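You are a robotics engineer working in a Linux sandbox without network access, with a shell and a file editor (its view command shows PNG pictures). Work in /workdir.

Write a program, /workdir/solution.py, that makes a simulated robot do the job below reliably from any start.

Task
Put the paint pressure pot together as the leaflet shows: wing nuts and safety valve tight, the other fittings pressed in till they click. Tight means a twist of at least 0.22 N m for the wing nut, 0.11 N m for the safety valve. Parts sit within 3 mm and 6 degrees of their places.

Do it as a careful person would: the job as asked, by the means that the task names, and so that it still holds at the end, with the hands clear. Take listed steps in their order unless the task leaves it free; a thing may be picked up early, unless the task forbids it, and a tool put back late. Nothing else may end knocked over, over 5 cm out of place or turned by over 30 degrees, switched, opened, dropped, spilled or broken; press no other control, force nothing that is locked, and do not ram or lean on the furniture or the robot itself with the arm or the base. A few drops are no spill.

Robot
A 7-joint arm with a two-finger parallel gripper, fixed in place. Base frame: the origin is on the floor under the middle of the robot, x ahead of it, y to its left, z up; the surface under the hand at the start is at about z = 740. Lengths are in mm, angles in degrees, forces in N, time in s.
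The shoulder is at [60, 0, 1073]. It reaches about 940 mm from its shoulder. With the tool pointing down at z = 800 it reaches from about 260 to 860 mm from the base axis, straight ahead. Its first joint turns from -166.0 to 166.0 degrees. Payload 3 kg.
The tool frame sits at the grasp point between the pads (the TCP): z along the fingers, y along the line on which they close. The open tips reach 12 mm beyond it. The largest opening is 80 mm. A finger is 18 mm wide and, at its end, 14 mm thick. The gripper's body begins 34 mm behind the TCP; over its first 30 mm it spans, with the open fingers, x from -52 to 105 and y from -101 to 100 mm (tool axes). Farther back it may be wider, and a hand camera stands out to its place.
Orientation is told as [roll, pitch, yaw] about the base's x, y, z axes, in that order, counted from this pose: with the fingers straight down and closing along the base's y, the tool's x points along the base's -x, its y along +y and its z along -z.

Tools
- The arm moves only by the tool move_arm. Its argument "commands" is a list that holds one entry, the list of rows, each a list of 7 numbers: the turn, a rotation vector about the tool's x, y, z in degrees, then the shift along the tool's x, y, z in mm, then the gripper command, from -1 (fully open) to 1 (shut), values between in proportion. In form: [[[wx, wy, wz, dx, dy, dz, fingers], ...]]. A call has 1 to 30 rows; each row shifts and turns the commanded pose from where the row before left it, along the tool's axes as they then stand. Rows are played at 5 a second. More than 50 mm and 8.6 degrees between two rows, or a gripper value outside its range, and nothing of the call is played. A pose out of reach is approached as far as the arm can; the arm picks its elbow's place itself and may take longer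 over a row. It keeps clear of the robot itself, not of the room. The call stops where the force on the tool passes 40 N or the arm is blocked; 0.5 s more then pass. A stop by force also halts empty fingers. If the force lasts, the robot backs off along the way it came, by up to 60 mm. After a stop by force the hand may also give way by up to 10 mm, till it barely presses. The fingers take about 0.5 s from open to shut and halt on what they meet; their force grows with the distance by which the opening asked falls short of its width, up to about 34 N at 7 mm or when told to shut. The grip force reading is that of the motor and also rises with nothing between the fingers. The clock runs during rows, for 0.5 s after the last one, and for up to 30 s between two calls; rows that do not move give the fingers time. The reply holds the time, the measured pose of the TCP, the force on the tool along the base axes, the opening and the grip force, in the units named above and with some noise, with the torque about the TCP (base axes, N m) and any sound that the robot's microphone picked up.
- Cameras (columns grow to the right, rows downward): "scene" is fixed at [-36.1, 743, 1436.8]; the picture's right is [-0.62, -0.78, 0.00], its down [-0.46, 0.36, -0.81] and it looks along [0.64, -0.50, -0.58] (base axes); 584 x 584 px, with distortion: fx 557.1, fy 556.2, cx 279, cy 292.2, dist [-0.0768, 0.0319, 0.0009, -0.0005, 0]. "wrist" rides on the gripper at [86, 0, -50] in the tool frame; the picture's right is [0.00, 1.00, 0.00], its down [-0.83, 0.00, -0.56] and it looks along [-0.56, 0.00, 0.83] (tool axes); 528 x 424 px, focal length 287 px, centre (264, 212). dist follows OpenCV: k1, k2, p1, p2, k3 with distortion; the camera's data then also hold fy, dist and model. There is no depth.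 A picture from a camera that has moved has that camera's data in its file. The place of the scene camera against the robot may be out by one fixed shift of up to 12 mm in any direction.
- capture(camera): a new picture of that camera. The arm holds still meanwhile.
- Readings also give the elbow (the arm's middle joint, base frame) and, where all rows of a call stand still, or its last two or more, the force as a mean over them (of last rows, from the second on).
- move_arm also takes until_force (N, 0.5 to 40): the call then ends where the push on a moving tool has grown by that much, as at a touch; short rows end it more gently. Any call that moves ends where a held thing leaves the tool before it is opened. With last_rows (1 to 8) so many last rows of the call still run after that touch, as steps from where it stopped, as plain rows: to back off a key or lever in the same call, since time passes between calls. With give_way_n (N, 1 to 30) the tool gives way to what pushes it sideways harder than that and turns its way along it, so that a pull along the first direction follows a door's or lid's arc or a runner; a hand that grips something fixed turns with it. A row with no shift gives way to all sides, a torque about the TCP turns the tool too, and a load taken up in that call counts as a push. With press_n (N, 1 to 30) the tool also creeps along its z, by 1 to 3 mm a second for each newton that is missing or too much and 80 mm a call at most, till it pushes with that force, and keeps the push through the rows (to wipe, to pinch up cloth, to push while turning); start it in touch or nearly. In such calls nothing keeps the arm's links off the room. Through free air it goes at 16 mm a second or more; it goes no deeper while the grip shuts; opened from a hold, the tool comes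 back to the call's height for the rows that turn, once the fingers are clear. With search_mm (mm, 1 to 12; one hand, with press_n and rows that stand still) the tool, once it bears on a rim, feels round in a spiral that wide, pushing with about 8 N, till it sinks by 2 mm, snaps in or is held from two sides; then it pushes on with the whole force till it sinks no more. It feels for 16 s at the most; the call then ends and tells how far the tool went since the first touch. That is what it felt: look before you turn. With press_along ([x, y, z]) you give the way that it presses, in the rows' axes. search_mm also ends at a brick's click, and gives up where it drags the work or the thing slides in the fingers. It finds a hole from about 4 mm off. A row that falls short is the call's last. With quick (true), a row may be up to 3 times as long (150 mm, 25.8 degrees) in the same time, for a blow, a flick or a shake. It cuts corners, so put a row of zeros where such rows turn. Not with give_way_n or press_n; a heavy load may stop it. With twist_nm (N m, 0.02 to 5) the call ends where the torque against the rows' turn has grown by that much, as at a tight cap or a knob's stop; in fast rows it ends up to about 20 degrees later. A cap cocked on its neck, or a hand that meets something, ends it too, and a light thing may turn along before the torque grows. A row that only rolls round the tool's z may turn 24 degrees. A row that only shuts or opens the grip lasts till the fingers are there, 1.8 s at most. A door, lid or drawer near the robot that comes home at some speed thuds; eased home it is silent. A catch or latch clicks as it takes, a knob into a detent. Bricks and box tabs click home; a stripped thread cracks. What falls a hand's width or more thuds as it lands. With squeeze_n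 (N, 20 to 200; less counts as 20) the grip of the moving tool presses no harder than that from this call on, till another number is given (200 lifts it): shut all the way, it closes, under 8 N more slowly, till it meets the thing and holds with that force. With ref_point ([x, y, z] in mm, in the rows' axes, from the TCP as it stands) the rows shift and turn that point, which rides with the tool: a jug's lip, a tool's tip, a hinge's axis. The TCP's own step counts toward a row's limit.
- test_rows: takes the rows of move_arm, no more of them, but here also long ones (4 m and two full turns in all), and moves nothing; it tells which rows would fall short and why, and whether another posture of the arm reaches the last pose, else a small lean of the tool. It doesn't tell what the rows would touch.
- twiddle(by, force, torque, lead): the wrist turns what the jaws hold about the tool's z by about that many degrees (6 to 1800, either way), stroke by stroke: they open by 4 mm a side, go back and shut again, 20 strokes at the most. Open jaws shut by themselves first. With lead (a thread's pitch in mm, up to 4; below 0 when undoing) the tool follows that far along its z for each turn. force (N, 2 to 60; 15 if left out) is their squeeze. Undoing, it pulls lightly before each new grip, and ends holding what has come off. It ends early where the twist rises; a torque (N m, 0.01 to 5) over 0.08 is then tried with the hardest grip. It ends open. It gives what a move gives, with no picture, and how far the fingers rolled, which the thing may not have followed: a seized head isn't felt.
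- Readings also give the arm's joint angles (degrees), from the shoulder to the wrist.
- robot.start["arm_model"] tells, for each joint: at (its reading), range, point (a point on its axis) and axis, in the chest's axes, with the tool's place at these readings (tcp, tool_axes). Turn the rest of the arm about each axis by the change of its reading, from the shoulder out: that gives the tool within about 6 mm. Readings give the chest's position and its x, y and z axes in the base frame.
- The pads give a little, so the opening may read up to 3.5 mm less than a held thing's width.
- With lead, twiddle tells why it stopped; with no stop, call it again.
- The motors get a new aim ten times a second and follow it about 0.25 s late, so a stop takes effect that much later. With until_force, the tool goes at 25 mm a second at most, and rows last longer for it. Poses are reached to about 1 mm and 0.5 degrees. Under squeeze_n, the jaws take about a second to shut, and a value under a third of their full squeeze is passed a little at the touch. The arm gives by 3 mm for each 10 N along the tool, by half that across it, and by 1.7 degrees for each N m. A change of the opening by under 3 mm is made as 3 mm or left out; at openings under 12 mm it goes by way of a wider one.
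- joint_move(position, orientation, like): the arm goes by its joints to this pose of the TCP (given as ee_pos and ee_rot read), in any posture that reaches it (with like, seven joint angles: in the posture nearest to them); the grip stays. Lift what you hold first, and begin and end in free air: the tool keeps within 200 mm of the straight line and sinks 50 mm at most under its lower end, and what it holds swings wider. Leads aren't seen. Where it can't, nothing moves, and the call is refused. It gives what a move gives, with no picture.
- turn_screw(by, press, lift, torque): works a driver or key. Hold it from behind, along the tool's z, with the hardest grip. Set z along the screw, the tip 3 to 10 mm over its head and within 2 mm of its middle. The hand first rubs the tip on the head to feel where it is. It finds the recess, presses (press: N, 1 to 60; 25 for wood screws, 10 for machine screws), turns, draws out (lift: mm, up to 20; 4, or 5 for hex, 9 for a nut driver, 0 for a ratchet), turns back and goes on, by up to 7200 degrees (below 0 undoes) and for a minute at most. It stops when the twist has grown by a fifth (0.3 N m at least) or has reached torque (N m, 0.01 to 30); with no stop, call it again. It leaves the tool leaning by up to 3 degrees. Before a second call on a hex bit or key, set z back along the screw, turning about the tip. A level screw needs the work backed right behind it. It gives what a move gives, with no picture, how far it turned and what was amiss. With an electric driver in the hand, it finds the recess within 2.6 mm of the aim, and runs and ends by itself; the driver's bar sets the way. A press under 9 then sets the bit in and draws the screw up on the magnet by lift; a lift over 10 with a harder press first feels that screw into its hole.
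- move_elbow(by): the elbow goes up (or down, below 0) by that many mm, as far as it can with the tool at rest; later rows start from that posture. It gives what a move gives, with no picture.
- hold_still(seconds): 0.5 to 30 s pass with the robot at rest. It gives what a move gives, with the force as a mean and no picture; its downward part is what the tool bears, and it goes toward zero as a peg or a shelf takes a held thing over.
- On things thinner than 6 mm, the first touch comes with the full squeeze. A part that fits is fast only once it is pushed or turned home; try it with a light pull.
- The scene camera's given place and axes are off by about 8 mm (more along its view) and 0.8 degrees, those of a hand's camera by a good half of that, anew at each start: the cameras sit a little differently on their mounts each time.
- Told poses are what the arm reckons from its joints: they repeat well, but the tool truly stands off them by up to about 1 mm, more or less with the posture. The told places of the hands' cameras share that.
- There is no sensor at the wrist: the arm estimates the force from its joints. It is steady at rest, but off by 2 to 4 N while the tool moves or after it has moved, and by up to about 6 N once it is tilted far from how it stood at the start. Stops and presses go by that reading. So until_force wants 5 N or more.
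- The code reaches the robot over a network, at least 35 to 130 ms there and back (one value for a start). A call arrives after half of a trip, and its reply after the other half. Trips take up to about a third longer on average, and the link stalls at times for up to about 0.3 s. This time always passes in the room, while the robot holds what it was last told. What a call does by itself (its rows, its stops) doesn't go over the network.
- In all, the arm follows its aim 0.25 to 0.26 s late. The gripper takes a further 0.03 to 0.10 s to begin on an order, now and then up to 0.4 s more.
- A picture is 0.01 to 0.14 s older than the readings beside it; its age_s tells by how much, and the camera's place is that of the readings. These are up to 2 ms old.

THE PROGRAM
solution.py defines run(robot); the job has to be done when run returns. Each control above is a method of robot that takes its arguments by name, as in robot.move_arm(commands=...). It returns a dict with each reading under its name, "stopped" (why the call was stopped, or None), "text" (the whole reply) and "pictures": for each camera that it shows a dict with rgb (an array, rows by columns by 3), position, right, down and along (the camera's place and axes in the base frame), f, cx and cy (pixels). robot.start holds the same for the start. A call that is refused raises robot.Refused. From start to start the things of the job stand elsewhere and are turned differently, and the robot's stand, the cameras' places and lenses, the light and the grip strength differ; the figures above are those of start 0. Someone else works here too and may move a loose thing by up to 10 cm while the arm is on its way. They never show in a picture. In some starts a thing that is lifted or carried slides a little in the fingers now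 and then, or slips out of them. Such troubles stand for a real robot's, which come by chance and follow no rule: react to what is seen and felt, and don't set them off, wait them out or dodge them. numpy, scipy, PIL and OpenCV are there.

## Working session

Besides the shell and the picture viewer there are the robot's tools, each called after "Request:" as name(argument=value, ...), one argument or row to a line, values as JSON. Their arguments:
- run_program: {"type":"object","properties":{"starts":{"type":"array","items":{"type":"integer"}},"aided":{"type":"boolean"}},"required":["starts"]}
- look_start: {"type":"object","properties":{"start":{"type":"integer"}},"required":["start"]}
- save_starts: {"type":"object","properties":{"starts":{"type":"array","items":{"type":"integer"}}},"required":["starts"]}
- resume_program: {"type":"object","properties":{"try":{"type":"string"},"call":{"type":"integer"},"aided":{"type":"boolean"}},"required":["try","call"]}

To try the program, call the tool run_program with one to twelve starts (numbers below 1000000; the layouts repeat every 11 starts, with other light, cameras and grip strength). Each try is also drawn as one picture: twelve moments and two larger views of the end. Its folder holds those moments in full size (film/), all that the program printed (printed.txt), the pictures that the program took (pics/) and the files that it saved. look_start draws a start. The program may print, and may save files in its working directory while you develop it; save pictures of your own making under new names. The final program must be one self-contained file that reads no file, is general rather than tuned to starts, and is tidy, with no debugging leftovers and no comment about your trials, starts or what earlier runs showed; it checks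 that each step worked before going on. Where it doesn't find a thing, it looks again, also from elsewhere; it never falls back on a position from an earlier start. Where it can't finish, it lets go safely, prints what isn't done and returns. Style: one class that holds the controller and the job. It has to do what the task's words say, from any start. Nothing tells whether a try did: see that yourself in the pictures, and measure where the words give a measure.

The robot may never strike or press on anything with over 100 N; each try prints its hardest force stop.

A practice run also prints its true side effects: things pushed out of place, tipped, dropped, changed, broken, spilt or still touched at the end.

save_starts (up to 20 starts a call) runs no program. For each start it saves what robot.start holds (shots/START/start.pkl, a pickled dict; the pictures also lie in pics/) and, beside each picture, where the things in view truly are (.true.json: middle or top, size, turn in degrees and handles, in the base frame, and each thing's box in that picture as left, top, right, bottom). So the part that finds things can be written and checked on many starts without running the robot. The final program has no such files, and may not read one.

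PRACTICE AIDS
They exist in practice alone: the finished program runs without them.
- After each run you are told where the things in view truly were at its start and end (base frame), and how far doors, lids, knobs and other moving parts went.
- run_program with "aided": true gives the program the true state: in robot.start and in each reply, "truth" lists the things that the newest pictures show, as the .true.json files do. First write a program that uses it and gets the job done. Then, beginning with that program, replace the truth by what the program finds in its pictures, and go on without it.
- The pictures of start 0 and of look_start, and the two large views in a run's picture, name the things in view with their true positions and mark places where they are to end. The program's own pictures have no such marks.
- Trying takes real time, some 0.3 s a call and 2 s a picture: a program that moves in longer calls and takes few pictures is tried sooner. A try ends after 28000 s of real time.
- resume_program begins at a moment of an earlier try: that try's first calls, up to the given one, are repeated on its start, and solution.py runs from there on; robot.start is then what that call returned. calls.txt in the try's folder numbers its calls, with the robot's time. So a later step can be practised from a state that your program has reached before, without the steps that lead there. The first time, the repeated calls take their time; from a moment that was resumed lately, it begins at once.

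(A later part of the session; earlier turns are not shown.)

```bash
cd /workdir; cat src/c_vision.py src/d_arm.py
```

```text
# ---------------------------------------------------------------- pictures


def make_view(picture, screens=()):
    """A picture with its edges. screens are (shape, pose) pairs that always stand in its way."""
    rgb, focal = picture["rgb"], picture["f"]
    if picture.get("dist") is not None:
        lens = np.array([[focal, 0, picture["cx"]], [0, picture.get("fy", focal), picture["cy"]], [0, 0, 1]])
        ideal = lens.copy()
        ideal[1, 1] = focal
        rgb = cv2.undistort(rgb, lens, np.array(picture["dist"], float), None, ideal)
    told = np.eye(4)
    left, _, right = np.linalg.svd(np.array([picture[axis] for axis in ("right", "down", "along")]).T)
    told[:3, :3], told[:3, 3] = left @ right, picture["position"]
    tone = cv2.GaussianBlur(np.sqrt(rgb.astype(np.float32) + 4), (0, 0), 0.8)
    dx, dy = cv2.Sobel(tone, cv2.CV_32F, 1, 0) / 8, cv2.Sobel(tone, cv2.CV_32F, 0, 1) / 8
    grain = float(np.median(np.sqrt((dx ** 2 + dy ** 2).sum(2))))
    return Record(rgb=rgb, focal=focal, centre=np.array([picture["cx"], picture["cy"]]) - 0.5,
                  size=np.array(rgb.shape[1::-1]), told=told, pose=told, dx=dx, dy=dy,
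                  faint=max(0.12, 2.5 * grain), screens=list(screens), maps={})


def project(view, points):
    local = (points - view.pose[:3, 3]) @ view.pose[:3, :3]
    depth = np.maximum(local[..., 2:], 1.0)
    return view.focal * local[..., :2] / depth + view.centre, depth[..., 0]


def in_picture(view, pixels, border=3):
    return ((pixels > border) & (pixels < view.size - 1 - border)).all(-1)


def in_sight(view, points, others=()):
    seen = in_picture(view, project(view, points)[0])
    for shape, pose in [*view.screens, *others]:
        back = inverse(pose)
        seen[seen] = ~hidden(shape, place(back, points[seen]), place(back, view.pose[:3, 3]))
    return seen


def contour(view, shape, pose, others=(), gap=4.0):
    """The edge points of a shape that show in a view, about gap pixels apart.

    Gives the points, their normals in the picture, and the share that nothing else hides.
    """
    eye = place(inverse(pose), view.pose[:3, 3])
    spacing = gap * norm(eye - shape[0].middle) / view.focal
    edges = [edge for solid in shape for edge in solid_edges(solid, eye, spacing)]
    points, tangents = (np.vstack(column) for column in zip(*edges))
    front = ~hidden(shape, points, eye)
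    points, tangents = place(pose, points[front]), tangents[front] @ pose[:3, :3].T
    seen = in_sight(view, points, others)
    points, tangents = points[seen], tangents[seen]
    run = (project(view, points + 0.1 * tangents)[0] - project(view, points)[0]) * 10 * spacing / gap
    length = norm(run, axis=1)
    long = length > 0.25
    return points[long], (run[:, ::-1] * (1, -1))[long] / length[long, None], seen.mean() if len(seen) else 0.0


def nearest_edges(view, pixels, normals, span):
    """How far along its normal each pixel's best edge lies, within span, and how clear it is (0 to 1)."""
    steps = np.arange(-span - 0.5, span + 0.6, 0.5)
    spots = (pixels[:, None] + steps[:, None] * normals[:, None]).astype(np.float32)
    dx, dy = (cv2.remap(d, spots[..., 0], spots[..., 1], cv2.INTER_CUBIC) for d in (view.dx, view.dy))
    nx, ny = normals.T[:, :, None, None]
    across, along = norm(dx * nx + dy * ny, axis=2), norm(dx * ny - dy * nx, axis=2)
    before, middle, after = across[:, :-2], across[:, 1:-1], across[:, 2:]
    strength = np.maximum(across - 1.5 * along, 0)[:, 1:-1] * ((middle >= before) & (middle > after))
    clear = strength ** 2 / (strength ** 2 + view.faint ** 2)
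    merit = strength / (strength + 3 * view.faint) * np.exp(-0.5 * (steps[1:-1] / span) ** 2)
    best = np.arange(len(pixels)), merit.argmax(1)
    between = 0.25 * (before - after)[best] / np.minimum((before + after - 2 * middle)[best], -1e-6)
    return steps[1:-1][best[1]] + between.clip(-0.25, 0.25), clear[best]


def edge_equations(view, shape, pose, others, span):
    """Weighted equations that pull a shape's edges onto the picture's: points, slopes and misses."""
    points, normals, _ = contour(view, shape, pose, others, gap=3.0)
    if len(points) < 5:
        return np.zeros((0, 3)), np.zeros((0, 3)), np.zeros(0), np.zeros(0)
    pixels, depth = project(view, points)
    miss, clear = nearest_edges(view, pixels, normals, span)
    slope = np.column_stack([view.focal * normals, -(normals * (pixels - view.centre)).sum(1)]) / depth[:, None]
    return points, slope @ view.pose[:3, :3].T, miss, clear


def motion_rows(points, slope, about):
    """How the edges move in the picture as a body shifts (mm) and turns (degrees) about a point."""
    return np.hstack([slope, np.radians(np.cross(points - about, slope))])


def robust_step(rows, miss, clear, span, doubt, drift):
    """The change of the unknowns that best meets the edges, held back by doubt about their drift."""
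    step = np.zeros(rows.shape[1])
    stiffness = 1 / np.asarray(doubt, float) ** 2
    for scale in (span, span / 2, span / 4):
        weight = clear / (1 + ((miss - rows @ step) / max(scale, 0.35)) ** 2) / max(1.0, span / 2) ** 2
        step = np.linalg.solve(rows.T @ (rows * weight[:, None]) + np.diag(stiffness),
                               rows.T @ (weight * miss) - stiffness * drift)
    return step


def fit(views, shape, pose, doubt, others=(), spans=(5, 3, 2, 1.5, 1.5), axes=np.eye(4)):
    """The pose near the given one at which the shape best meets the views' edges.

    doubt tells how far the pose may be out: along each of the axes, then about each of them.
    """
    drift, axes = np.zeros(6), np.kron(np.eye(2), axes[:3, :3])
    for span in spans:
        points, slope, miss, clear = (np.concatenate(column) for column in
                                      zip(*(edge_equations(view, shape, pose, others, span) for view in views)))
        middle = place(pose, shape[0].middle)
        step = robust_step(motion_rows(points, slope, middle) @ axes, miss, clear, span, doubt, drift)
        pose, drift = shifted(turned(pose, (axes @ step)[3:], middle), (axes @ step)[:3]), drift + step
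    return pose


def fit_mount(views, shape, poses):
    """How the camera sits off its told place, from the poses at which one upright thing showed in several views.

    Gives that offset and the thing's pose; the views are corrected.
    """
    pose = levelled(raised_to(mean_pose(poses), BOARD_HEIGHT))
    mount = mean_pose([inverse(view.told) @ pose @ inverse(seen) @ view.pose for view, seen in zip(views, poses)])
    for span in (4, 3, 2, 1.5, 1.5):
        equations = []
        for view in views:
            view.pose = view.told @ mount
            points, slope, miss, clear = edge_equations(view, shape, pose, (), span)
            camera = -motion_rows(points, slope, view.pose[:3, 3]) @ np.kron(np.eye(2), view.pose[:3, :3])
            equations.append((np.hstack([camera, motion_rows(points, slope, pose[:3, 3])[:, (0, 1, 5)]]), miss, clear))
        step = robust_step(*(np.concatenate(column) for column in zip(*equations)), span, [10] * 9, np.zeros(9))
        mount = mount @ shifted(turned(np.eye(4), step[3:6]), step[:3])
        pose = shifted(turned(pose, UP * step[8]), (*step[6:8], 0))
    for view in views:
        view.pose = view.told @ mount
    return mount, pose


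def support(view, shape, pose, others=()):
    """The share of a shape's visible edges that the picture bears out, and the share that is visible."""
    points, normals, visible = contour(view, shape, pose, others, gap=2.0)
    if len(points) < 12:
        return 0.0, 0.0
    miss, clear = nearest_edges(view, project(view, points)[0], normals, 1.5)
    return float((clear * np.exp(-0.5 * (miss / 0.9) ** 2)).mean()), visible


def edge_maps(view, slack):
    """For eight edge directions, how well each pixel lies on such an edge, within slack pixels."""
    if slack not in view.maps:
        xx, xy, yy = (view.dx ** 2).sum(2), (view.dx * view.dy).sum(2), (view.dy ** 2).sum(2)
        power, direction = np.hypot(xx - yy, 2 * xy), np.arctan2(2 * xy, xx - yy)
        clear = power / (power + (2 * view.faint) ** 2)
        disc = cv2.getStructuringElement(cv2.MORPH_ELLIPSE, (2 * slack - 1,) * 2)
        maps = np.array([cv2.GaussianBlur(cv2.dilate(
            clear * np.maximum(np.cos(direction - k * np.pi / 4), 0).astype(np.float32) ** 2, disc), (0, 0), slack / 2)
            for k in range(8)])
        view.maps[slack] = maps - 0.6 * maps.mean(0)
    return view.maps[slack]


def slide(view, shape, pose, shifts, others=(), slack=2, gap=5.0):
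    """Tries a pose at each of the shifts; gives the best match and that pose."""
    points, normals, visible = contour(view, shape, pose, others, gap)
    if len(points) < 10 or visible < 0.25:
        return -1.0, pose
    keep = slice(None, None, 1 + len(points) // 150)
    direction = np.round(np.arctan2(normals[keep, 1], normals[keep, 0]) * 8 / np.pi).astype(int) % 8
    pixels = np.round(project(view, points[keep] + shifts[:, None])[0]).astype(int).clip(0, view.size - 1)
    match = edge_maps(view, slack)[direction, pixels[..., 1], pixels[..., 0]].mean(1)
    return float(match.max()), shifted(pose, shifts[match.argmax()])


def grid(reach, step):
    line = np.arange(-int(reach / step), int(reach / step) + 1) * step
    return at_height(np.stack(np.meshgrid(line, line), -1).reshape(-1, 2), 0)


def credit(views, shape, pose, others):
    """How well the views that show a shape bear it out, from 0 to 1; the nearer ones count more."""
    scores, visible = np.array([support(view, shape, pose, others) for view in views]).T
    weights = visible ** 2 / np.array([apart(view.pose, pose) for view in views]) ** 2
    return float(scores @ weights / weights.sum()) if visible.max() > 0.3 else 0.0


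def without(view, others):
    """A copy of a view with the edges of known things wiped out."""
    keep = np.ones(view.dx.shape[:2], np.uint8)
    for shape, pose in others:
        for pixel in project(view, contour(view, shape, pose, others, gap=2.0)[0])[0]:
            cv2.circle(keep, pixel.round().astype(int).tolist(), 2, 0, -1)
    return Record(**{**vars(view), "dx": view.dx * keep[..., None], "dy": view.dy * keep[..., None], "maps": {}})


def busy_ranges(view, points, size, others):
    """How far from the camera each point is; infinite where it is hidden or nothing shows round it."""
    pixels, depth = project(view, points)
    shown = in_sight(view, points, others) & in_picture(view, pixels, 12)
    if shown.any():
        window = int(2 * size * view.focal / np.median(depth[shown])) + 1
        busy = cv2.blur(edge_maps(view, 3).max(0), (window, window)) * window
        shown[shown] = busy[tuple(pixels[shown].astype(int).T[::-1])] > 3
    return np.where(shown, norm(points - view.pose[:3, 3], axis=1), np.inf)


def search(views, kind, poses, board, centre, reach, others, count=8):
    """Looks for a part that rests in one of the poses within reach of a point. Gives (credit, pose), best first."""
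    shape, middle = SHAPES[kind], place(poses[0], middle_of(kind))
    size = norm(skin_of(shape) - middle_of(kind), axis=1).max()
    step = (6 if size > 50 else 3.3) * np.clip(min(norm(view.pose[:3, 3] - centre) for view in views) / 300, 0.6, 1)
    spots = grid(reach, step) + centre
    spots[:, 2] = ground_under(board, spots)
    spots = spots[np.isfinite(spots[:, 2]) & (place(inverse(board), spots)[:, 0] < 200)]
    bare = [without(view, others) for view in views]
    ranges = np.array([busy_ranges(view, spots + middle, size, others) for view in bare])
    shown = np.isfinite(ranges.min(0))
    tiles = np.column_stack([ranges.argmin(0), spots[:, :2] // (16 * step)]).astype(int)[shown]
    tries = []
    for tile in np.unique(tiles, axis=0):
        group = spots[shown][(tiles == tile).all(1)]
        spot = group[norm(group - group.mean(0), axis=1).argmin()]
        tries += sorted((slide(bare[tile[0]], shape, shifted(pose, spot), group - spot, slack=3) for pose in poses),
                        key=lambda found: -found[0])[:2]
    found = []
    for _, pose in sorted(tries, key=lambda found: -found[0])[:count]:
        near = [view for view in views if contour(view, shape, pose, others)[2] > 0.3] or views
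        pose = fit(near, shape, pose, (5, 5, 2, 4, 4, 10), others, spans=(6, 4, 3))
        pose = fit(near, shape, pose, (5, 5, 5, 10, 10, 10), others, spans=(4, 3, 2, 1.5, 1.5))
        visible = max(contour(view, shape, pose, others)[2] for view in near)
        found.append((credit(near, shape, pose, others) * min(1, visible / 0.8), pose))
    return sorted(found, key=lambda found: -found[0])


def find_bench(view, shoulder):
    """The board's pose from a wide view of the room, or None if the board doesn't show."""
    tries = []
    for spot in grid(900, 210) + (*shoulder[:2], BOARD_HEIGHT):
        if 350 < norm((spot - shoulder)[:2]) < 1000 and in_picture(view, project(view, spot)[0]):
            for yaw in heading(spot - shoulder) + np.arange(-72, 73, 4):
                tries.append(slide(view, BENCH, frame(*spot, yaw), grid(100, 10), slack=4, gap=12))
    fits = [fit([view], BENCH, pose, (15, 15, 15, 1, 1, 3), spans=(10, 8, 5, 3, 2, 2))
            for _, pose in sorted(tries, key=lambda t: -t[0])[:8]]
    scores = [support(view, BENCH, pose)[0] for pose in fits]
    if not fits or max(scores) < 0.4:
        return None
    pose = fits[int(np.argmax(scores))]
    return frame(*pose[:2, 3], BOARD_HEIGHT, heading(pose[:3, 0]))


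# ---------------------------------------------------------------- the controller and the job


class PotAssembly:
    """Drives the arm and puts the pot together. A step that goes wrong raises RuntimeError and is tried anew."""

    def __init__(self, robot):
        self.robot = robot
        self.clicked = False
        self.note(robot.start)
        self.shoulder = np.add(robot.start["chest position"], robot.start["arm_model"]["point"][0])
        self.camera = inverse(self.tool) @ make_view(robot.start["pictures"]["wrist"]).told
        self.mount = np.eye(4)
        self.width = 80.0
        self.board = None
        self.pot = Record(kind="pot", pose=None)
        self.parts = [Record(kind=kind, pose=None, placed=False, turned=0.0, **vars(how)) for kind, how in LEAFLET]
        self.steps = [*self.parts[:7], *self.parts[3:]]  # the nuts get a second round once all four are on
        self.held = self.hold = None

    # ------------------------------------------------------------ moving

    def note(self, reply):
        self.reply = reply
        self.opening = reply["opening"]
        self.clicked |= any(sound in str(reply.get("heard")) for sound in ("snap", "click"))
        self.tool = frame(*reply["ee_pos"], *reply["ee_rot"][::-1]) @ FINGERS_DOWN

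    def rows(self, poses):
        steps = [inverse(start) @ end for start, end in zip([self.tool, *poses], poses)]
        return [[float(value) for value in (*turn_of(step), *step[:3, 3], 1 - self.width / 40)] for step in steps]

    def play(self, poses, **options):
        """Goes through the poses, one to a row. Tells whether it got to the end."""
        for first in range(0, len(poses), 29):
            self.note(self.robot.move_arm(commands=[self.rows(poses[first:first + 29])], **options))
            if self.held and abs(self.opening - self.held.shut) < 0.35 * abs(self.held.width - self.held.shut):
                lost, self.held = self.held, None
                lost.pose = raised_to(self.tool @ self.hold, BOARD_HEIGHT)
                raise RuntimeError(f"the {lost.kind} slipped out of the fingers")
            if self.reply["stopped"]:
                return False
        return True

    def roll(self, angle, pace=23.0, **options):
        """Sets the fingers, then turns the tool about its own axis: clockwise from above for a positive angle."""
        count, grip = 1 + int(abs(angle) / pace), 1 - self.width / 40
        rows = [[0, 0, float(step), 0, 0, 0, grip] for step in [0] + [angle / count] * count]
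        self.note(self.robot.move_arm(commands=[rows], **options))

    def azimuth(self, pose):
        return heading(pose[:3, 3] - self.shoulder)

    def posture(self, pose):
        """A tool pose as its place, its lean (a rotation vector) and the wrist's turn from straight ahead."""
        lean = swing(-UP, pose[:3, 2])
        twist = heading(-turned(pose, -lean)[:3, 0]) - self.azimuth(pose)
        return np.array([*pose[:3, 3], *lean, wrapped(twist - 45) + 45])

    def pose_of(self, posture):
        yaw = posture[6] + heading(posture[:3] - self.shoulder)
        return turned(pointing(*posture[:3], yaw), posture[3:6])

    def line(self, start, end, pace=40.0):
        """The rows' poses of a straight move, with the wrist turning the way that its range allows."""
        first, last = self.posture(start), self.posture(end)
        turn = norm(last[3:6] - first[3:6]) + abs(last[6] - first[6])
        turn += 1.4 * abs(wrapped(self.azimuth(end) - self.azimuth(start)))
        count = 1 + int(max(apart(start, end) / pace, turn / 8))
        return [self.pose_of(posture) for posture in np.linspace(first, last, count + 1)[1:]]

    def wrist(self, pose):
        back = place(pose, (0, 0, -207))
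        inward = place(inverse(pose), self.shoulder)[:2]
        return shifted(pose, back - pose[:3, 3] + pose[:3, :2] @ (88 * inward / norm(inward)))

    def in_reach(self, pose):
        return norm(self.wrist(pose)[:3, 3] - self.shoulder) < REACH and abs(self.posture(pose)[6] - 45) < 152

    def drawn_in(self, pose):
        """The pose, moved towards the robot as far as the arm's length asks."""
        while norm(self.wrist(pose)[:3, 3] - self.shoulder) > REACH:
            pose = shifted(pose, -5 * frame(yaw=self.azimuth(pose))[:3, 0])
        return pose

    def bodies(self, *left_out):
        """The (shape, pose) of everything on the bench, but for what is held or left out."""
        things = [thing for thing in (self.pot, *self.parts)
                  if thing.pose is not None and not any(thing is other for other in (self.held, *left_out))]
        return [(BOARD + STANDS + ROOM, self.board), *((SHAPES[thing.kind], thing.pose) for thing in things)]

    def hand(self, pose, width, short=0.0):
        wrist = self.wrist(pose)
        to_elbow = self.shoulder + 300 * UP - wrist[:3, 3]
        forearm = shifted(wrist, 110 * to_elbow / norm(to_elbow))
        return [(fingers(round(width), short) + PALM, pose), (WRIST, wrist), (WRIST, forearm)]

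    def has_room(self, pose, width, margin, *left_out):
        """Whether the hand fits there with that margin all round; only the fingertips may come nearer."""
        return not touches(self.hand(pose, width, margin), self.bodies(*left_out), margin)

    def load(self, pose):
        return [(SHAPES[self.held.kind], pose @ self.hold)] if self.held else []

    def move(self, *goals, pace=40.0):
        """Straight moves through free air."""
        poses = [pose for start, end in zip([self.tool, *goals], goals) for pose in self.line(start, end, pace)]
        if not self.play(poses + poses[-1:]):
            raise RuntimeError(f"the arm was stopped: {self.reply['stopped']}")

    def settle(self, goal, pace=40.0):
        """Moves to a pose in free air and takes out what the joints' friction leaves, at the foot of what is held."""
        foot = self.hold if self.held else np.eye(4)
        for _ in range(4):
            if apart(self.tool @ foot, goal @ foot) < 0.7 and norm(turn_of(inverse(self.tool) @ goal)) < 0.8:
                break
            self.move(goal, pace=pace)

    def travel(self, goal):
        """Goes up, across and down to a pose, high enough to pass over all that is on the way."""
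        for height in np.arange(max(self.tool[2, 3], goal[2, 3]), 1200, 20):
            up, over = (self.drawn_in(raised_to(pose, height)) for pose in (self.tool, goal))
            if not any(touches(self.hand(pose, self.opening) + self.load(pose), self.bodies(), 15)
                       for pose in self.line(up, over, 25)[:-1]):
                break
        self.move(up, over, goal)

    def creep(self, goal, pace=2.5, force=9):
        """Moves slowly to a pose. Tells whether it got there without meeting anything."""
        return self.play(self.line(self.tool, goal, pace), until_force=force)

    def set_fingers(self, width):
        self.width = float(np.clip(width, 0, 80))
        self.play([self.tool])
```

```bash
cd /workdir; cat src/e_see.py; cat src/f_job.py
```

```text
    # ------------------------------------------------------------ seeing

    def look(self):
        view = make_view(self.robot.capture(camera="wrist")["pictures"]["wrist"])
        view.tool = view.told @ inverse(self.camera)
        view.pose = view.told @ self.mount
        view.screens = [(fingers(round(self.opening) - 1), view.tool), (PALM[:1], view.tool)]
        return view

    def overhead(self, point, height, twist=0.0):
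        return self.drawn_in(self.pose_of(np.array([*point[:2], height, 0, 0, 0, twist])))

    def find_board(self):
        self.board = find_bench(make_view(self.robot.start["pictures"]["scene"]), self.shoulder)
        self.pot.pose = self.board
        self.move(self.overhead(self.board[:3, 3], self.tool[2, 3]), self.overhead(self.board[:3, 3], 1090))
        view = self.look()
        board = slide(view, BENCH, self.board, grid(80, 5), slack=3)[1]
        board = fit([view], BENCH, board, (9, 9, 9, 1, 1, 3), spans=(10, 8, 5, 3, 2))
        self.pot.pose = self.board = levelled(raised_to(board, BOARD_HEIGHT))

    def calibrate(self):
        """Looks at the pot with the wrist turned all round, which shows how the camera sits on the hand."""
        shape, views, poses = SHAPES["pot"], [], []
        for aside, height, twist in ((0, 1030, -90), (-110, 1010, 0), (110, 1010, 0), (0, 1030, 90), (0, 1030, 180),
                                     (0, 960, 180), (0, 960, 0)):
            self.move(self.overhead(place(self.board, (0, aside, 0)), height, twist))
            views.append(self.look())
            pose = slide(views[-1], shape, self.pot.pose, grid(36, 2), slack=3)[1]
            poses.append(fit(views[-1:], shape, pose, (9, 9, 9, 1, 1, 3), spans=(10, 8, 5, 3, 2, 2)))
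        self.mount, self.pot.pose = fit_mount(views, shape, poses)
        self.board = self.pot.pose
        if credit(views, shape, self.pot.pose, ()) < 0.35:
            raise RuntimeError("the pot doesn't show clearly")

    def hunt(self, part, views, centre, reach, fallen=False):
        """The likeliest poses of a part in the views, standing or, if it may have fallen, lying."""
        found = []
        for lying in (False, True) if fallen or part.kind == "nut" else (False,):
            found += search(views, part.kind, resting_poses(part.kind, lying), self.board, centre, reach,
                            self.bodies(part), 4 + int(reach / (30 if lying else 100)))
        return sorted(found, key=lambda pair: -pair[0])

    def refit(self, part, views, pose, doubt):
        others = self.bodies(part)
        pose = fit(views, SHAPES[part.kind], pose, doubt, others)
        return credit(views, SHAPES[part.kind], pose, others), pose

    def survey(self, x=-170, yaw=0, fallen=False):
        """Passes along the board and finds all the loose parts anew."""
        views = []
        for y in (-390, -130, 130, 390):
            self.travel(self.drawn_in(raised_to(self.board @ pointing(x, y, 0, yaw), 1000 if x < -120 else 1030)))
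            views.append(self.look())
        loose = [part for part in self.parts if not part.placed and part is not self.held]
        for part in loose:
            part.pose = None
        self.board = fit(views, BOARD, self.board, (2, 2, 0.01, 0.01, 0.01, 1), self.bodies()[1:])
        for part in loose:
            if part.kind in HOLDERS:
                score, pose = self.refit(part, views, self.board @ frame(*HOLDERS[part.kind]), (3, 3, 1, 1, 1, 3))
                part.pose = pose if score > 0.38 else None
        found = {}
        for part in sorted(loose, key=lambda part: part.kind == "nut"):
            if part.pose is None:
                if part.kind not in found:
                    found[part.kind] = self.hunt(part, views, self.board[:3, 3], 600, fallen)
                taken = [(SHAPES[other.kind], other.pose) for other in loose if other.pose is not None]
                part.pose = next((pose for score, pose in found[part.kind]
                                  if score > 0.4 and not touches([(SHAPES[part.kind], pose)], taken, 0)), None)

    def locate(self, part):
        """Looks at a part from where the hand is; if it has gone, looks round for it. Tells whether it was there."""
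        views, before = [self.look()], part.pose
        centre = place(before, middle_of(part.kind))
        found = [self.refit(part, views, before, (3, 3, 1, 2, 2, 5))]
        if part.kind not in HOLDERS:
            found += self.hunt(part, views, centre, 20)
        score, part.pose = max(found, key=lambda pair: pair[0])
        if score > 0.42:
            return True
        for twist in (0, 120):
            self.travel(self.overhead(centre, 960, twist))
            score, part.pose = max([(0, before), *self.hunt(part, [self.look()], centre, 170, fallen=True)],
                                   key=lambda pair: pair[0])
            if score > 0.48:
                return False
        part.pose = None
        return False

    def look_at_hold(self, view):
        """Measures how the held part sits in the fingers; between the pads it can slide and swivel."""
        shape, others, thought = SHAPES[self.held.kind], self.bodies(), view.tool @ self.hold
        doubt = (2, 0.4, 1, 1, 3, 1) if self.held.wall else (2, 0.1, 1, 0.3, 2, 1)
        shifts = grid(14, 1.5)[:, (0, 2, 1)] @ view.tool[:3, :3].T
        tries = [slide(view, shape, turned(thought, angle * view.tool[:3, 1], view.tool[:3, 3]), shifts, others, gap=3)
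                 for angle in range(-30, 31, 5)]
        starts = [thought, *(pose for _, pose in sorted(tries, key=lambda found: -found[0])[:3])]
        poses = [fit([view], shape, pose, doubt, others, axes=view.tool) for pose in starts]
        scores = [credit([view], shape, pose, others) - 0.04 * (index > 0) for index, pose in enumerate(poses)]
        self.hold = inverse(view.tool) @ poses[int(np.argmax(scores))]
        return max(scores)

    def look_at_pot(self, view):
        """Follows the pot, with all that is on it, if it has shifted. The lid has a little play on its studs."""
        lid, fitted = self.part("lid"), [self.pot, *(part for part in self.parts if part.placed)]
        on_studs = [self.pot, *(part for part in fitted if part.kind == "nut")]
        for base, riders, doubt in ((lid, fitted, 1), (self.pot, on_studs, 0.4)) if lid.placed else ((self.pot, fitted, 1),):
            others = self.bodies(base) + self.load(view.tool)
            pose = fit([view], SHAPES[base.kind], base.pose, (doubt, doubt, 0.01, 0.01, 0.01, doubt ** 3), others)
            if support(view, SHAPES[base.kind], pose, others)[0] > 0.4:
                shift = pose @ inverse(base.pose)
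                for thing in riders:
                    thing.pose = shift @ thing.pose

    def part(self, kind):
        return self.pot if kind == "pot" else next(part for part in self.parts if part.kind == kind)

    # ------------------------------------------------------------ taking parts

    def seat_of(self, part):
        return self.part(part.on).pose @ frame(*part.seat)

    def plan_seat(self, part, hold):
        """The tool's pose at which a part, held like that, is let go on its seat; None if there is none."""
        seat = shifted(self.seat_of(part), UP * part.stop)
        tools = [seat @ frame(yaw=yaw) @ inverse(hold) for yaw in range(0, 360, 360 if part.kind == "lid" else 10)]
        tools = [tool for tool in tools
                 if self.in_reach(tool) and self.in_reach(shifted(tool, UP * (part.entry - part.stop + 12)))]
        tools.sort(key=lambda tool: abs(self.posture(tool)[6] - 45))
        return next((tool for margin in (7, 4, 2, 0.5) for tool in tools
                     if self.has_room(shifted(tool, UP), part.width + 0.4 * part.spare, margin, part)), None)

    def upright_grips(self, part):
        """Ways to take a standing part, as (cost, tool pose, opening)."""
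        pose = levelled(part.pose) if tilt(part.pose) < 6 else part.pose
        for yaw, lean, side in product(range(0, 360, 180 if part.kind == "nut" else 15), range(-24, 25, 4), (1, -1)):
            if side > 0 or part.wall:
                yield (2 * abs(lean), pose @ frame(yaw=yaw) @ pointing(0, side * part.wall, part.grip, 0, lean),
                       part.width + part.spare)

    def lying_grips(self, part):
        """Ways to take a lying nut. The best is by the tips of its wings, with these towards the camera."""
        for along, turn, rise, lean in product((17, 14, 9, 4), (0, 10, -10, 20, -20, *range(40, 321, 20)),
                                               (0, 3), (0, 15, -15, 30, -30)):
            point = place(part.pose, (0, 0, along))
            tool = pointing(*point, heading(-part.pose[:3, 2]) + turn, lean)
            ground = np.nanmax([*ground_under(self.board, place(part.pose, [(0, 0, 3)])), point[2] - 11])
            tool = raised_to(tool, ground + rise + 0.5 + FINGERTIP * np.cos(np.radians(lean))
                             + 10 * np.sin(np.radians(abs(lean))))
            direct = along > 12 and abs(turn) <= 20 and lean <= 0
            yield abs(wrapped(turn, 180)) * 0.4 + abs(lean) * 0.3 + 17 - along + 3 * rise + 50 * (not direct), tool, 54

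    def plan_grip(self, part):
        standing, options = tilt(part.pose) < 45, []
        twist = self.posture(self.tool)[6]
        for cost, tool, width in self.upright_grips(part) if standing else self.lying_grips(part):
            if self.in_reach(tool):
                cost += 0.02 * abs(self.posture(tool)[6] - twist) + 0.02 * abs(self.posture(tool)[6] - 45)
                options += [(cost + extra, tool, width, margin) for extra, margin in ((0, 6), (6, 3), (14, 1.5))]
        for _, tool, width, margin in sorted(options, key=lambda option: option[0]):
            ways = ((tool, width), (tool, part.width), (tool @ frame(z=-25), width))
            if (all(self.has_room(pose, gap, margin, part) for pose, gap in ways)
                    and (not standing or self.plan_seat(part, inverse(tool) @ part.pose) is not None)):
                return tool, width
        raise RuntimeError(f"the hand can't get at the {part.kind}")

    def approach(self, part):
        """Brings the hand over a part until a last look finds it where it was thought to be."""
        for attempt in range(8):
            if part.pose is None:
                self.survey(*((-170, 0), (-60, 90))[attempt % 2], fallen=True)
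                continue
            tool, self.width = self.plan_grip(part)
            self.travel(self.drawn_in(shifted(tool, UP * (100 if SHAPES[part.kind][0].size > 50 else 60))))
            if self.locate(part):
                closer, self.width = self.plan_grip(part)
                if apart(tool, closer) < 12 and norm(turn_of(inverse(tool) @ closer)) < 35:
                    return closer
        raise RuntimeError(f"the {part.kind} can't be found")

    def pick(self, part):
        tool = self.approach(part)
        self.move(tool @ frame(z=-40))
        self.settle(tool @ frame(z=-18), pace=15)
        if not self.creep(tool):
            raise RuntimeError(f"the fingers met something beside the {part.kind}")
        wide, standing = self.width, tilt(part.pose) < 45
        self.set_fingers(part.shut)
        if abs(self.opening - part.width) > 3 and standing or abs(self.opening - part.shut) < 0.9:
            self.set_fingers(wide)
            raise RuntimeError(f"the fingers missed the {part.kind}")
        self.held, self.hold = part, inverse(self.tool) @ part.pose
        if standing:
            self.hold = turned(self.hold, swing(self.hold[:3, 2], self.hold[:3, 2] * (1, 0, 1)), (0, 0, 0))
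            self.hold[1, 3] = np.sign(self.hold[1, 3]) * part.wall
        self.move(shifted(self.tool, UP * 20), pace=10)

    def free_spot(self, tools):
        """A clear place on the board for the hand to go through these poses, given as from the origin."""
        spots = [self.board @ frame(x, y) for x in range(-180, 121, 15) for y in range(-420, 421, 15)]
        spots.sort(key=lambda spot: apart(spot, self.tool) + 2 * apart(spot, self.board @ frame(-110, 240)))
        for spot in spots:
            if not touches([(ELBOW_ROOM, spot)], self.bodies(), 2):
                for twist in (105, 75, 135, 45, 0, -60):
                    turned_spot = frame(*spot[:3, 3], self.azimuth(spot) + twist)
                    poses = [turned_spot @ tool for tool in tools]
                    if (self.in_reach(turned_spot @ pointing(z=80))
                            and all(self.in_reach(pose) and self.has_room(pose, 60, 3) for pose in poses)):
                        return turned_spot
        raise RuntimeError("there is no free place on the board")

    def let_go(self, share):
        """Frees the held part, by that share of the fingers' spare room."""
        part, self.held = self.held, None
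        part.pose = self.tool @ self.hold
        self.set_fingers(self.opening + share * part.spare)

    def put_down(self):
        """Sets the held part down on a free place, as it hangs, and turned so that it is easy to take again."""
        part = self.held
        hanging = self.tool @ self.hold
        turn = frame(yaw=-heading(-hanging[:3, 2] if tilt(hanging) > 45 else -self.tool[:3, 0]))
        tool = turn @ shifted(self.tool, -self.tool[:3, 3])
        tool = shifted(tool, -UP * min(place(tool @ self.hold, skin_of(SHAPES[part.kind]))[:, 2].min(), -FINGERTIP))
        tool = self.free_spot([shifted(tool, 3 * UP)]) @ tool
        self.travel(shifted(tool, UP * 15))
        self.creep(shifted(tool, -UP * 3), pace=1.5, force=6)
        self.let_go(0.8)
        self.move(shifted(self.tool, UP * 40))

    def stand_up(self, nut):
        """Leans the hand over and drags the nut's foot on the board, so that it swivels upright between the pads."""
        pivot = place(self.hold, (0, 0, 15)) * (1, 0, 1)
        arc = [pointing(17.2 * np.sin(angle) - 8.4, 0, 17.2 * np.cos(angle) - 0.8, lean=50) @ frame(*-pivot)
               for angle in np.radians([-10, 0, 15, 30, 36])]
        spot = self.free_spot([arc[0], shifted(arc[-1], 2 * UP)])
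        arc = [spot @ pose for pose in arc]
        self.travel(shifted(spot @ pointing(), arc[0][:3, 3] - spot[:3, 3] + UP * 60))
        self.move(shifted(arc[0], UP * 40))
        self.settle(shifted(arc[0], UP * 8), pace=15)
        self.creep(shifted(arc[0], -UP * 5), pace=1.2, force=5)
        self.play([shifted(pose, self.tool[:3, 3] - arc[0][:3, 3])
                   for start, end in zip(arc, arc[1:]) for pose in self.line(start, end, 1.5)])
        self.let_go(1)
        nut.pose = spot @ frame(10, yaw=90)
        self.move(shifted(self.tool, UP * 50), self.overhead(spot[:3, 3], spot[2, 3] + 80, self.posture(self.tool)[6]))

    def fetch(self, part):
        """Takes a part up so that it hangs upright in the hand."""
        for _ in range(6):
            self.pick(part)
            if tilt(part.pose) < 45:
                return
            if self.opening > 36 and self.hold[0, 2] > 0.8 and place(self.hold, (0, 0, 12))[0] < 0:
                self.stand_up(part)
            else:
                self.put_down()
        raise RuntimeError(f"the {part.kind} won't stand up")

    # ------------------------------------------------------------ fitting them

    def aimed(self, part, height):
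        """The tool's pose, near its present one, that holds the part in line with its seat, that far above it."""
        seat, now = self.seat_of(part) @ frame(z=height), self.tool @ self.hold
        if part.kind == "lid":
            return seat @ inverse(self.hold)
        return shifted(turned(self.tool, swing(now[:3, 2], seat[:3, 2]), now[:3, 3]), seat[:3, 3] - now[:3, 3])

    def above_seat(self, part):
        return place(inverse(self.seat_of(part)), (self.tool @ self.hold)[:3, 3])[2]

    def bring(self, part):
        """Carries the held part to just over its seat and lines it up there by sight."""
        self.look_at_hold(self.look())
        tool = self.plan_seat(part, self.hold)
        if tool is None:
            self.put_down()
            raise RuntimeError(f"the {part.kind} can't be fitted as it is held")
        self.travel(shifted(tool, UP * (part.entry - part.stop + 12)))
        view = self.look()
        self.look_at_hold(view)
        self.look_at_pot(view)
        self.settle(self.aimed(part, part.entry + 4), pace=5)

    def lower(self, part):
        """Lowers the held part till it is home, feeling for the hole if it comes to rest on the rim."""
        for radius in (3, 5, None):
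            if self.above_seat(part) > part.entry:
                self.creep(self.aimed(part, part.stop if part.entry < 50 else part.entry - 12), pace=2, force=7)
            if part.stop + 8 < self.above_seat(part) < part.entry - 5:
                self.creep(shifted(self.tool, UP * (part.stop + 6 - self.above_seat(part))), pace=5)
                self.creep(shifted(self.tool, UP * (part.stop - self.above_seat(part))), pace=2)
            if self.above_seat(part) < part.stop + 3.5:
                return
            if radius is None or part.wall:
                raise RuntimeError(f"the {part.kind} doesn't go in")
            self.play([self.tool] * 3, press_n=5, search_mm=radius)

    def press_home(self, part):
        """Presses a push fit in till it clicks, or till it stands a light pull."""
        for force in (21, 28):
            self.play([self.tool] * 10, press_n=force, press_along=(-UP @ self.tool[:3, :3]).tolist())
            self.play([shifted(self.tool, UP * 0.5 * force)] * 2)
            if self.clicked or not self.creep(shifted(self.tool, UP * 7), pace=1.2, force=7):
                return
        raise RuntimeError(f"the {part.kind} doesn't click")

    def insert(self, part):
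        self.bring(part)
        self.clicked = False
        self.lower(part)
        if part.kind in PUSH_FITS:
            self.press_home(part)
        self.let_go(0.4)
        part.placed, part.turned = True, 0.0
        part.pose = raised_to(part.pose, self.seat_of(part)[2, 3])

    def feel_twist(self, screw, rest):
        """Turns on by small steps till the twist is enough. Gives the twist that goes when the fingers open."""
        for _ in range(5):
            self.roll(4)
            torque = self.reply["wrist_torque"][2]
            if torque - rest > 1.4 * screw.enough:
                break
        self.set_fingers(screw.open)
        return torque - self.reply["wrist_torque"][2]

    def tighten(self, part):
        """Screws a nut or the valve down, stroke by stroke, till the wrist feels that it is tight.

        The valve is gripped. The jaws only fork a nut's hub and push its wings, which allows the hand to lean.
        """
        screw, seat = SCREWS[part.kind], self.seat_of(part)
        base = (seat[:3, 3] + raised_to(part.pose, seat[2, 3])[:3, 3]) / 2
        outward = heading(base - self.shoulder)
        middle = next(posture for posture in (np.array([*base + UP * screw.height, *-lean * frame(yaw=outward)[:3, 1], 45])
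                                              for lean in range(30)) if self.in_reach(self.pose_of(posture)))

        def pose_at(twist):
            return self.pose_of(np.append(middle[:6], twist))

        face = heading(part.pose[:3, 0]) + screw.phase - outward
        if apart(self.tool, pose_at(0)) > 15:
            self.width = screw.open
            self.travel(shifted(pose_at(face + screw.period * ((185 - face) // screw.period)), UP * 30))
        self.set_fingers(screw.open)
        self.settle(pose_at(self.posture(self.tool)[6]), pace=8)
        for _ in range(24):
            first = face + screw.period * ((185 - face) // screw.period)
            self.roll(self.posture(self.tool)[6] - first)
            rest, self.width = self.reply["wrist_torque"][2], screw.shut
            pace = 23 if part.turned < screw.travel - 420 else 11 if part.turned < screw.travel - 60 else 5
            self.roll(min(first + 78, 28 * pace), pace, twist_nm=screw.stop)
            loaded = self.reply["stopped"] or self.reply["wrist_torque"][2] - rest > screw.enough
            torque = self.feel_twist(screw, rest) if loaded else 0.0
            twist, self.width = self.posture(self.tool)[6], screw.open
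            face = min(first, twist + screw.lag)
            part.turned += first - face
            part.pose = frame(*base, face + outward - screw.phase)
            if torque > screw.enough:
                part.turned = max(part.turned, screw.travel)
                return torque
            if loaded:
                self.settle(pose_at(twist))
        raise RuntimeError(f"the {part.kind} doesn't get tight")

    def inspect(self, part):
        """Lifts the hand off a fitted part and looks at it. Gives how clearly it shows and its pose on the seat."""
        self.move(self.drawn_in(shifted(self.tool, UP * 55)), pace=20)
        view = self.look()
        self.look_at_pot(view)
        yaws = {"nut": (0, -15, 15), "valve": (0, -20, 20)}.get(part.kind, (0,))
        score, pose = max((self.refit(part, [view], part.pose @ frame(yaw=yaw), (2, 2, 2, 1, 1, 5)) for yaw in yaws),
                          key=lambda pair: pair[0])
        if score > 0.4:
            part.pose = raised_to(levelled(pose), self.seat_of(part)[2, 3])
        return score, pose

    def assemble(self, part):
        if not part.placed:
            if self.held is not part:
                self.fetch(part)
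            self.insert(part)
        if part.kind in SCREWS:
            self.tighten(part)
        self.inspect(part)

    def recover(self):
        """Gets the hand off whatever it may be touching."""
        self.creep(self.drawn_in(shifted(self.tool, UP * 40)), pace=5, force=12)

    def persist(self, step, *arguments):
        """Tries a step till it works, five times at the most."""
        for left in range(4, -1, -1):
            try:
                return step(*arguments)
            except (RuntimeError, self.robot.Refused) as trouble:
                print(f"Trouble: {trouble}")
                self.recover()
                if not left:
                    raise

    def run(self):
        self.find_board()
        self.calibrate()
        self.survey()
        for part in self.steps:
            self.persist(self.assemble, part)


def run(robot):
    PotAssembly(robot).run()
```

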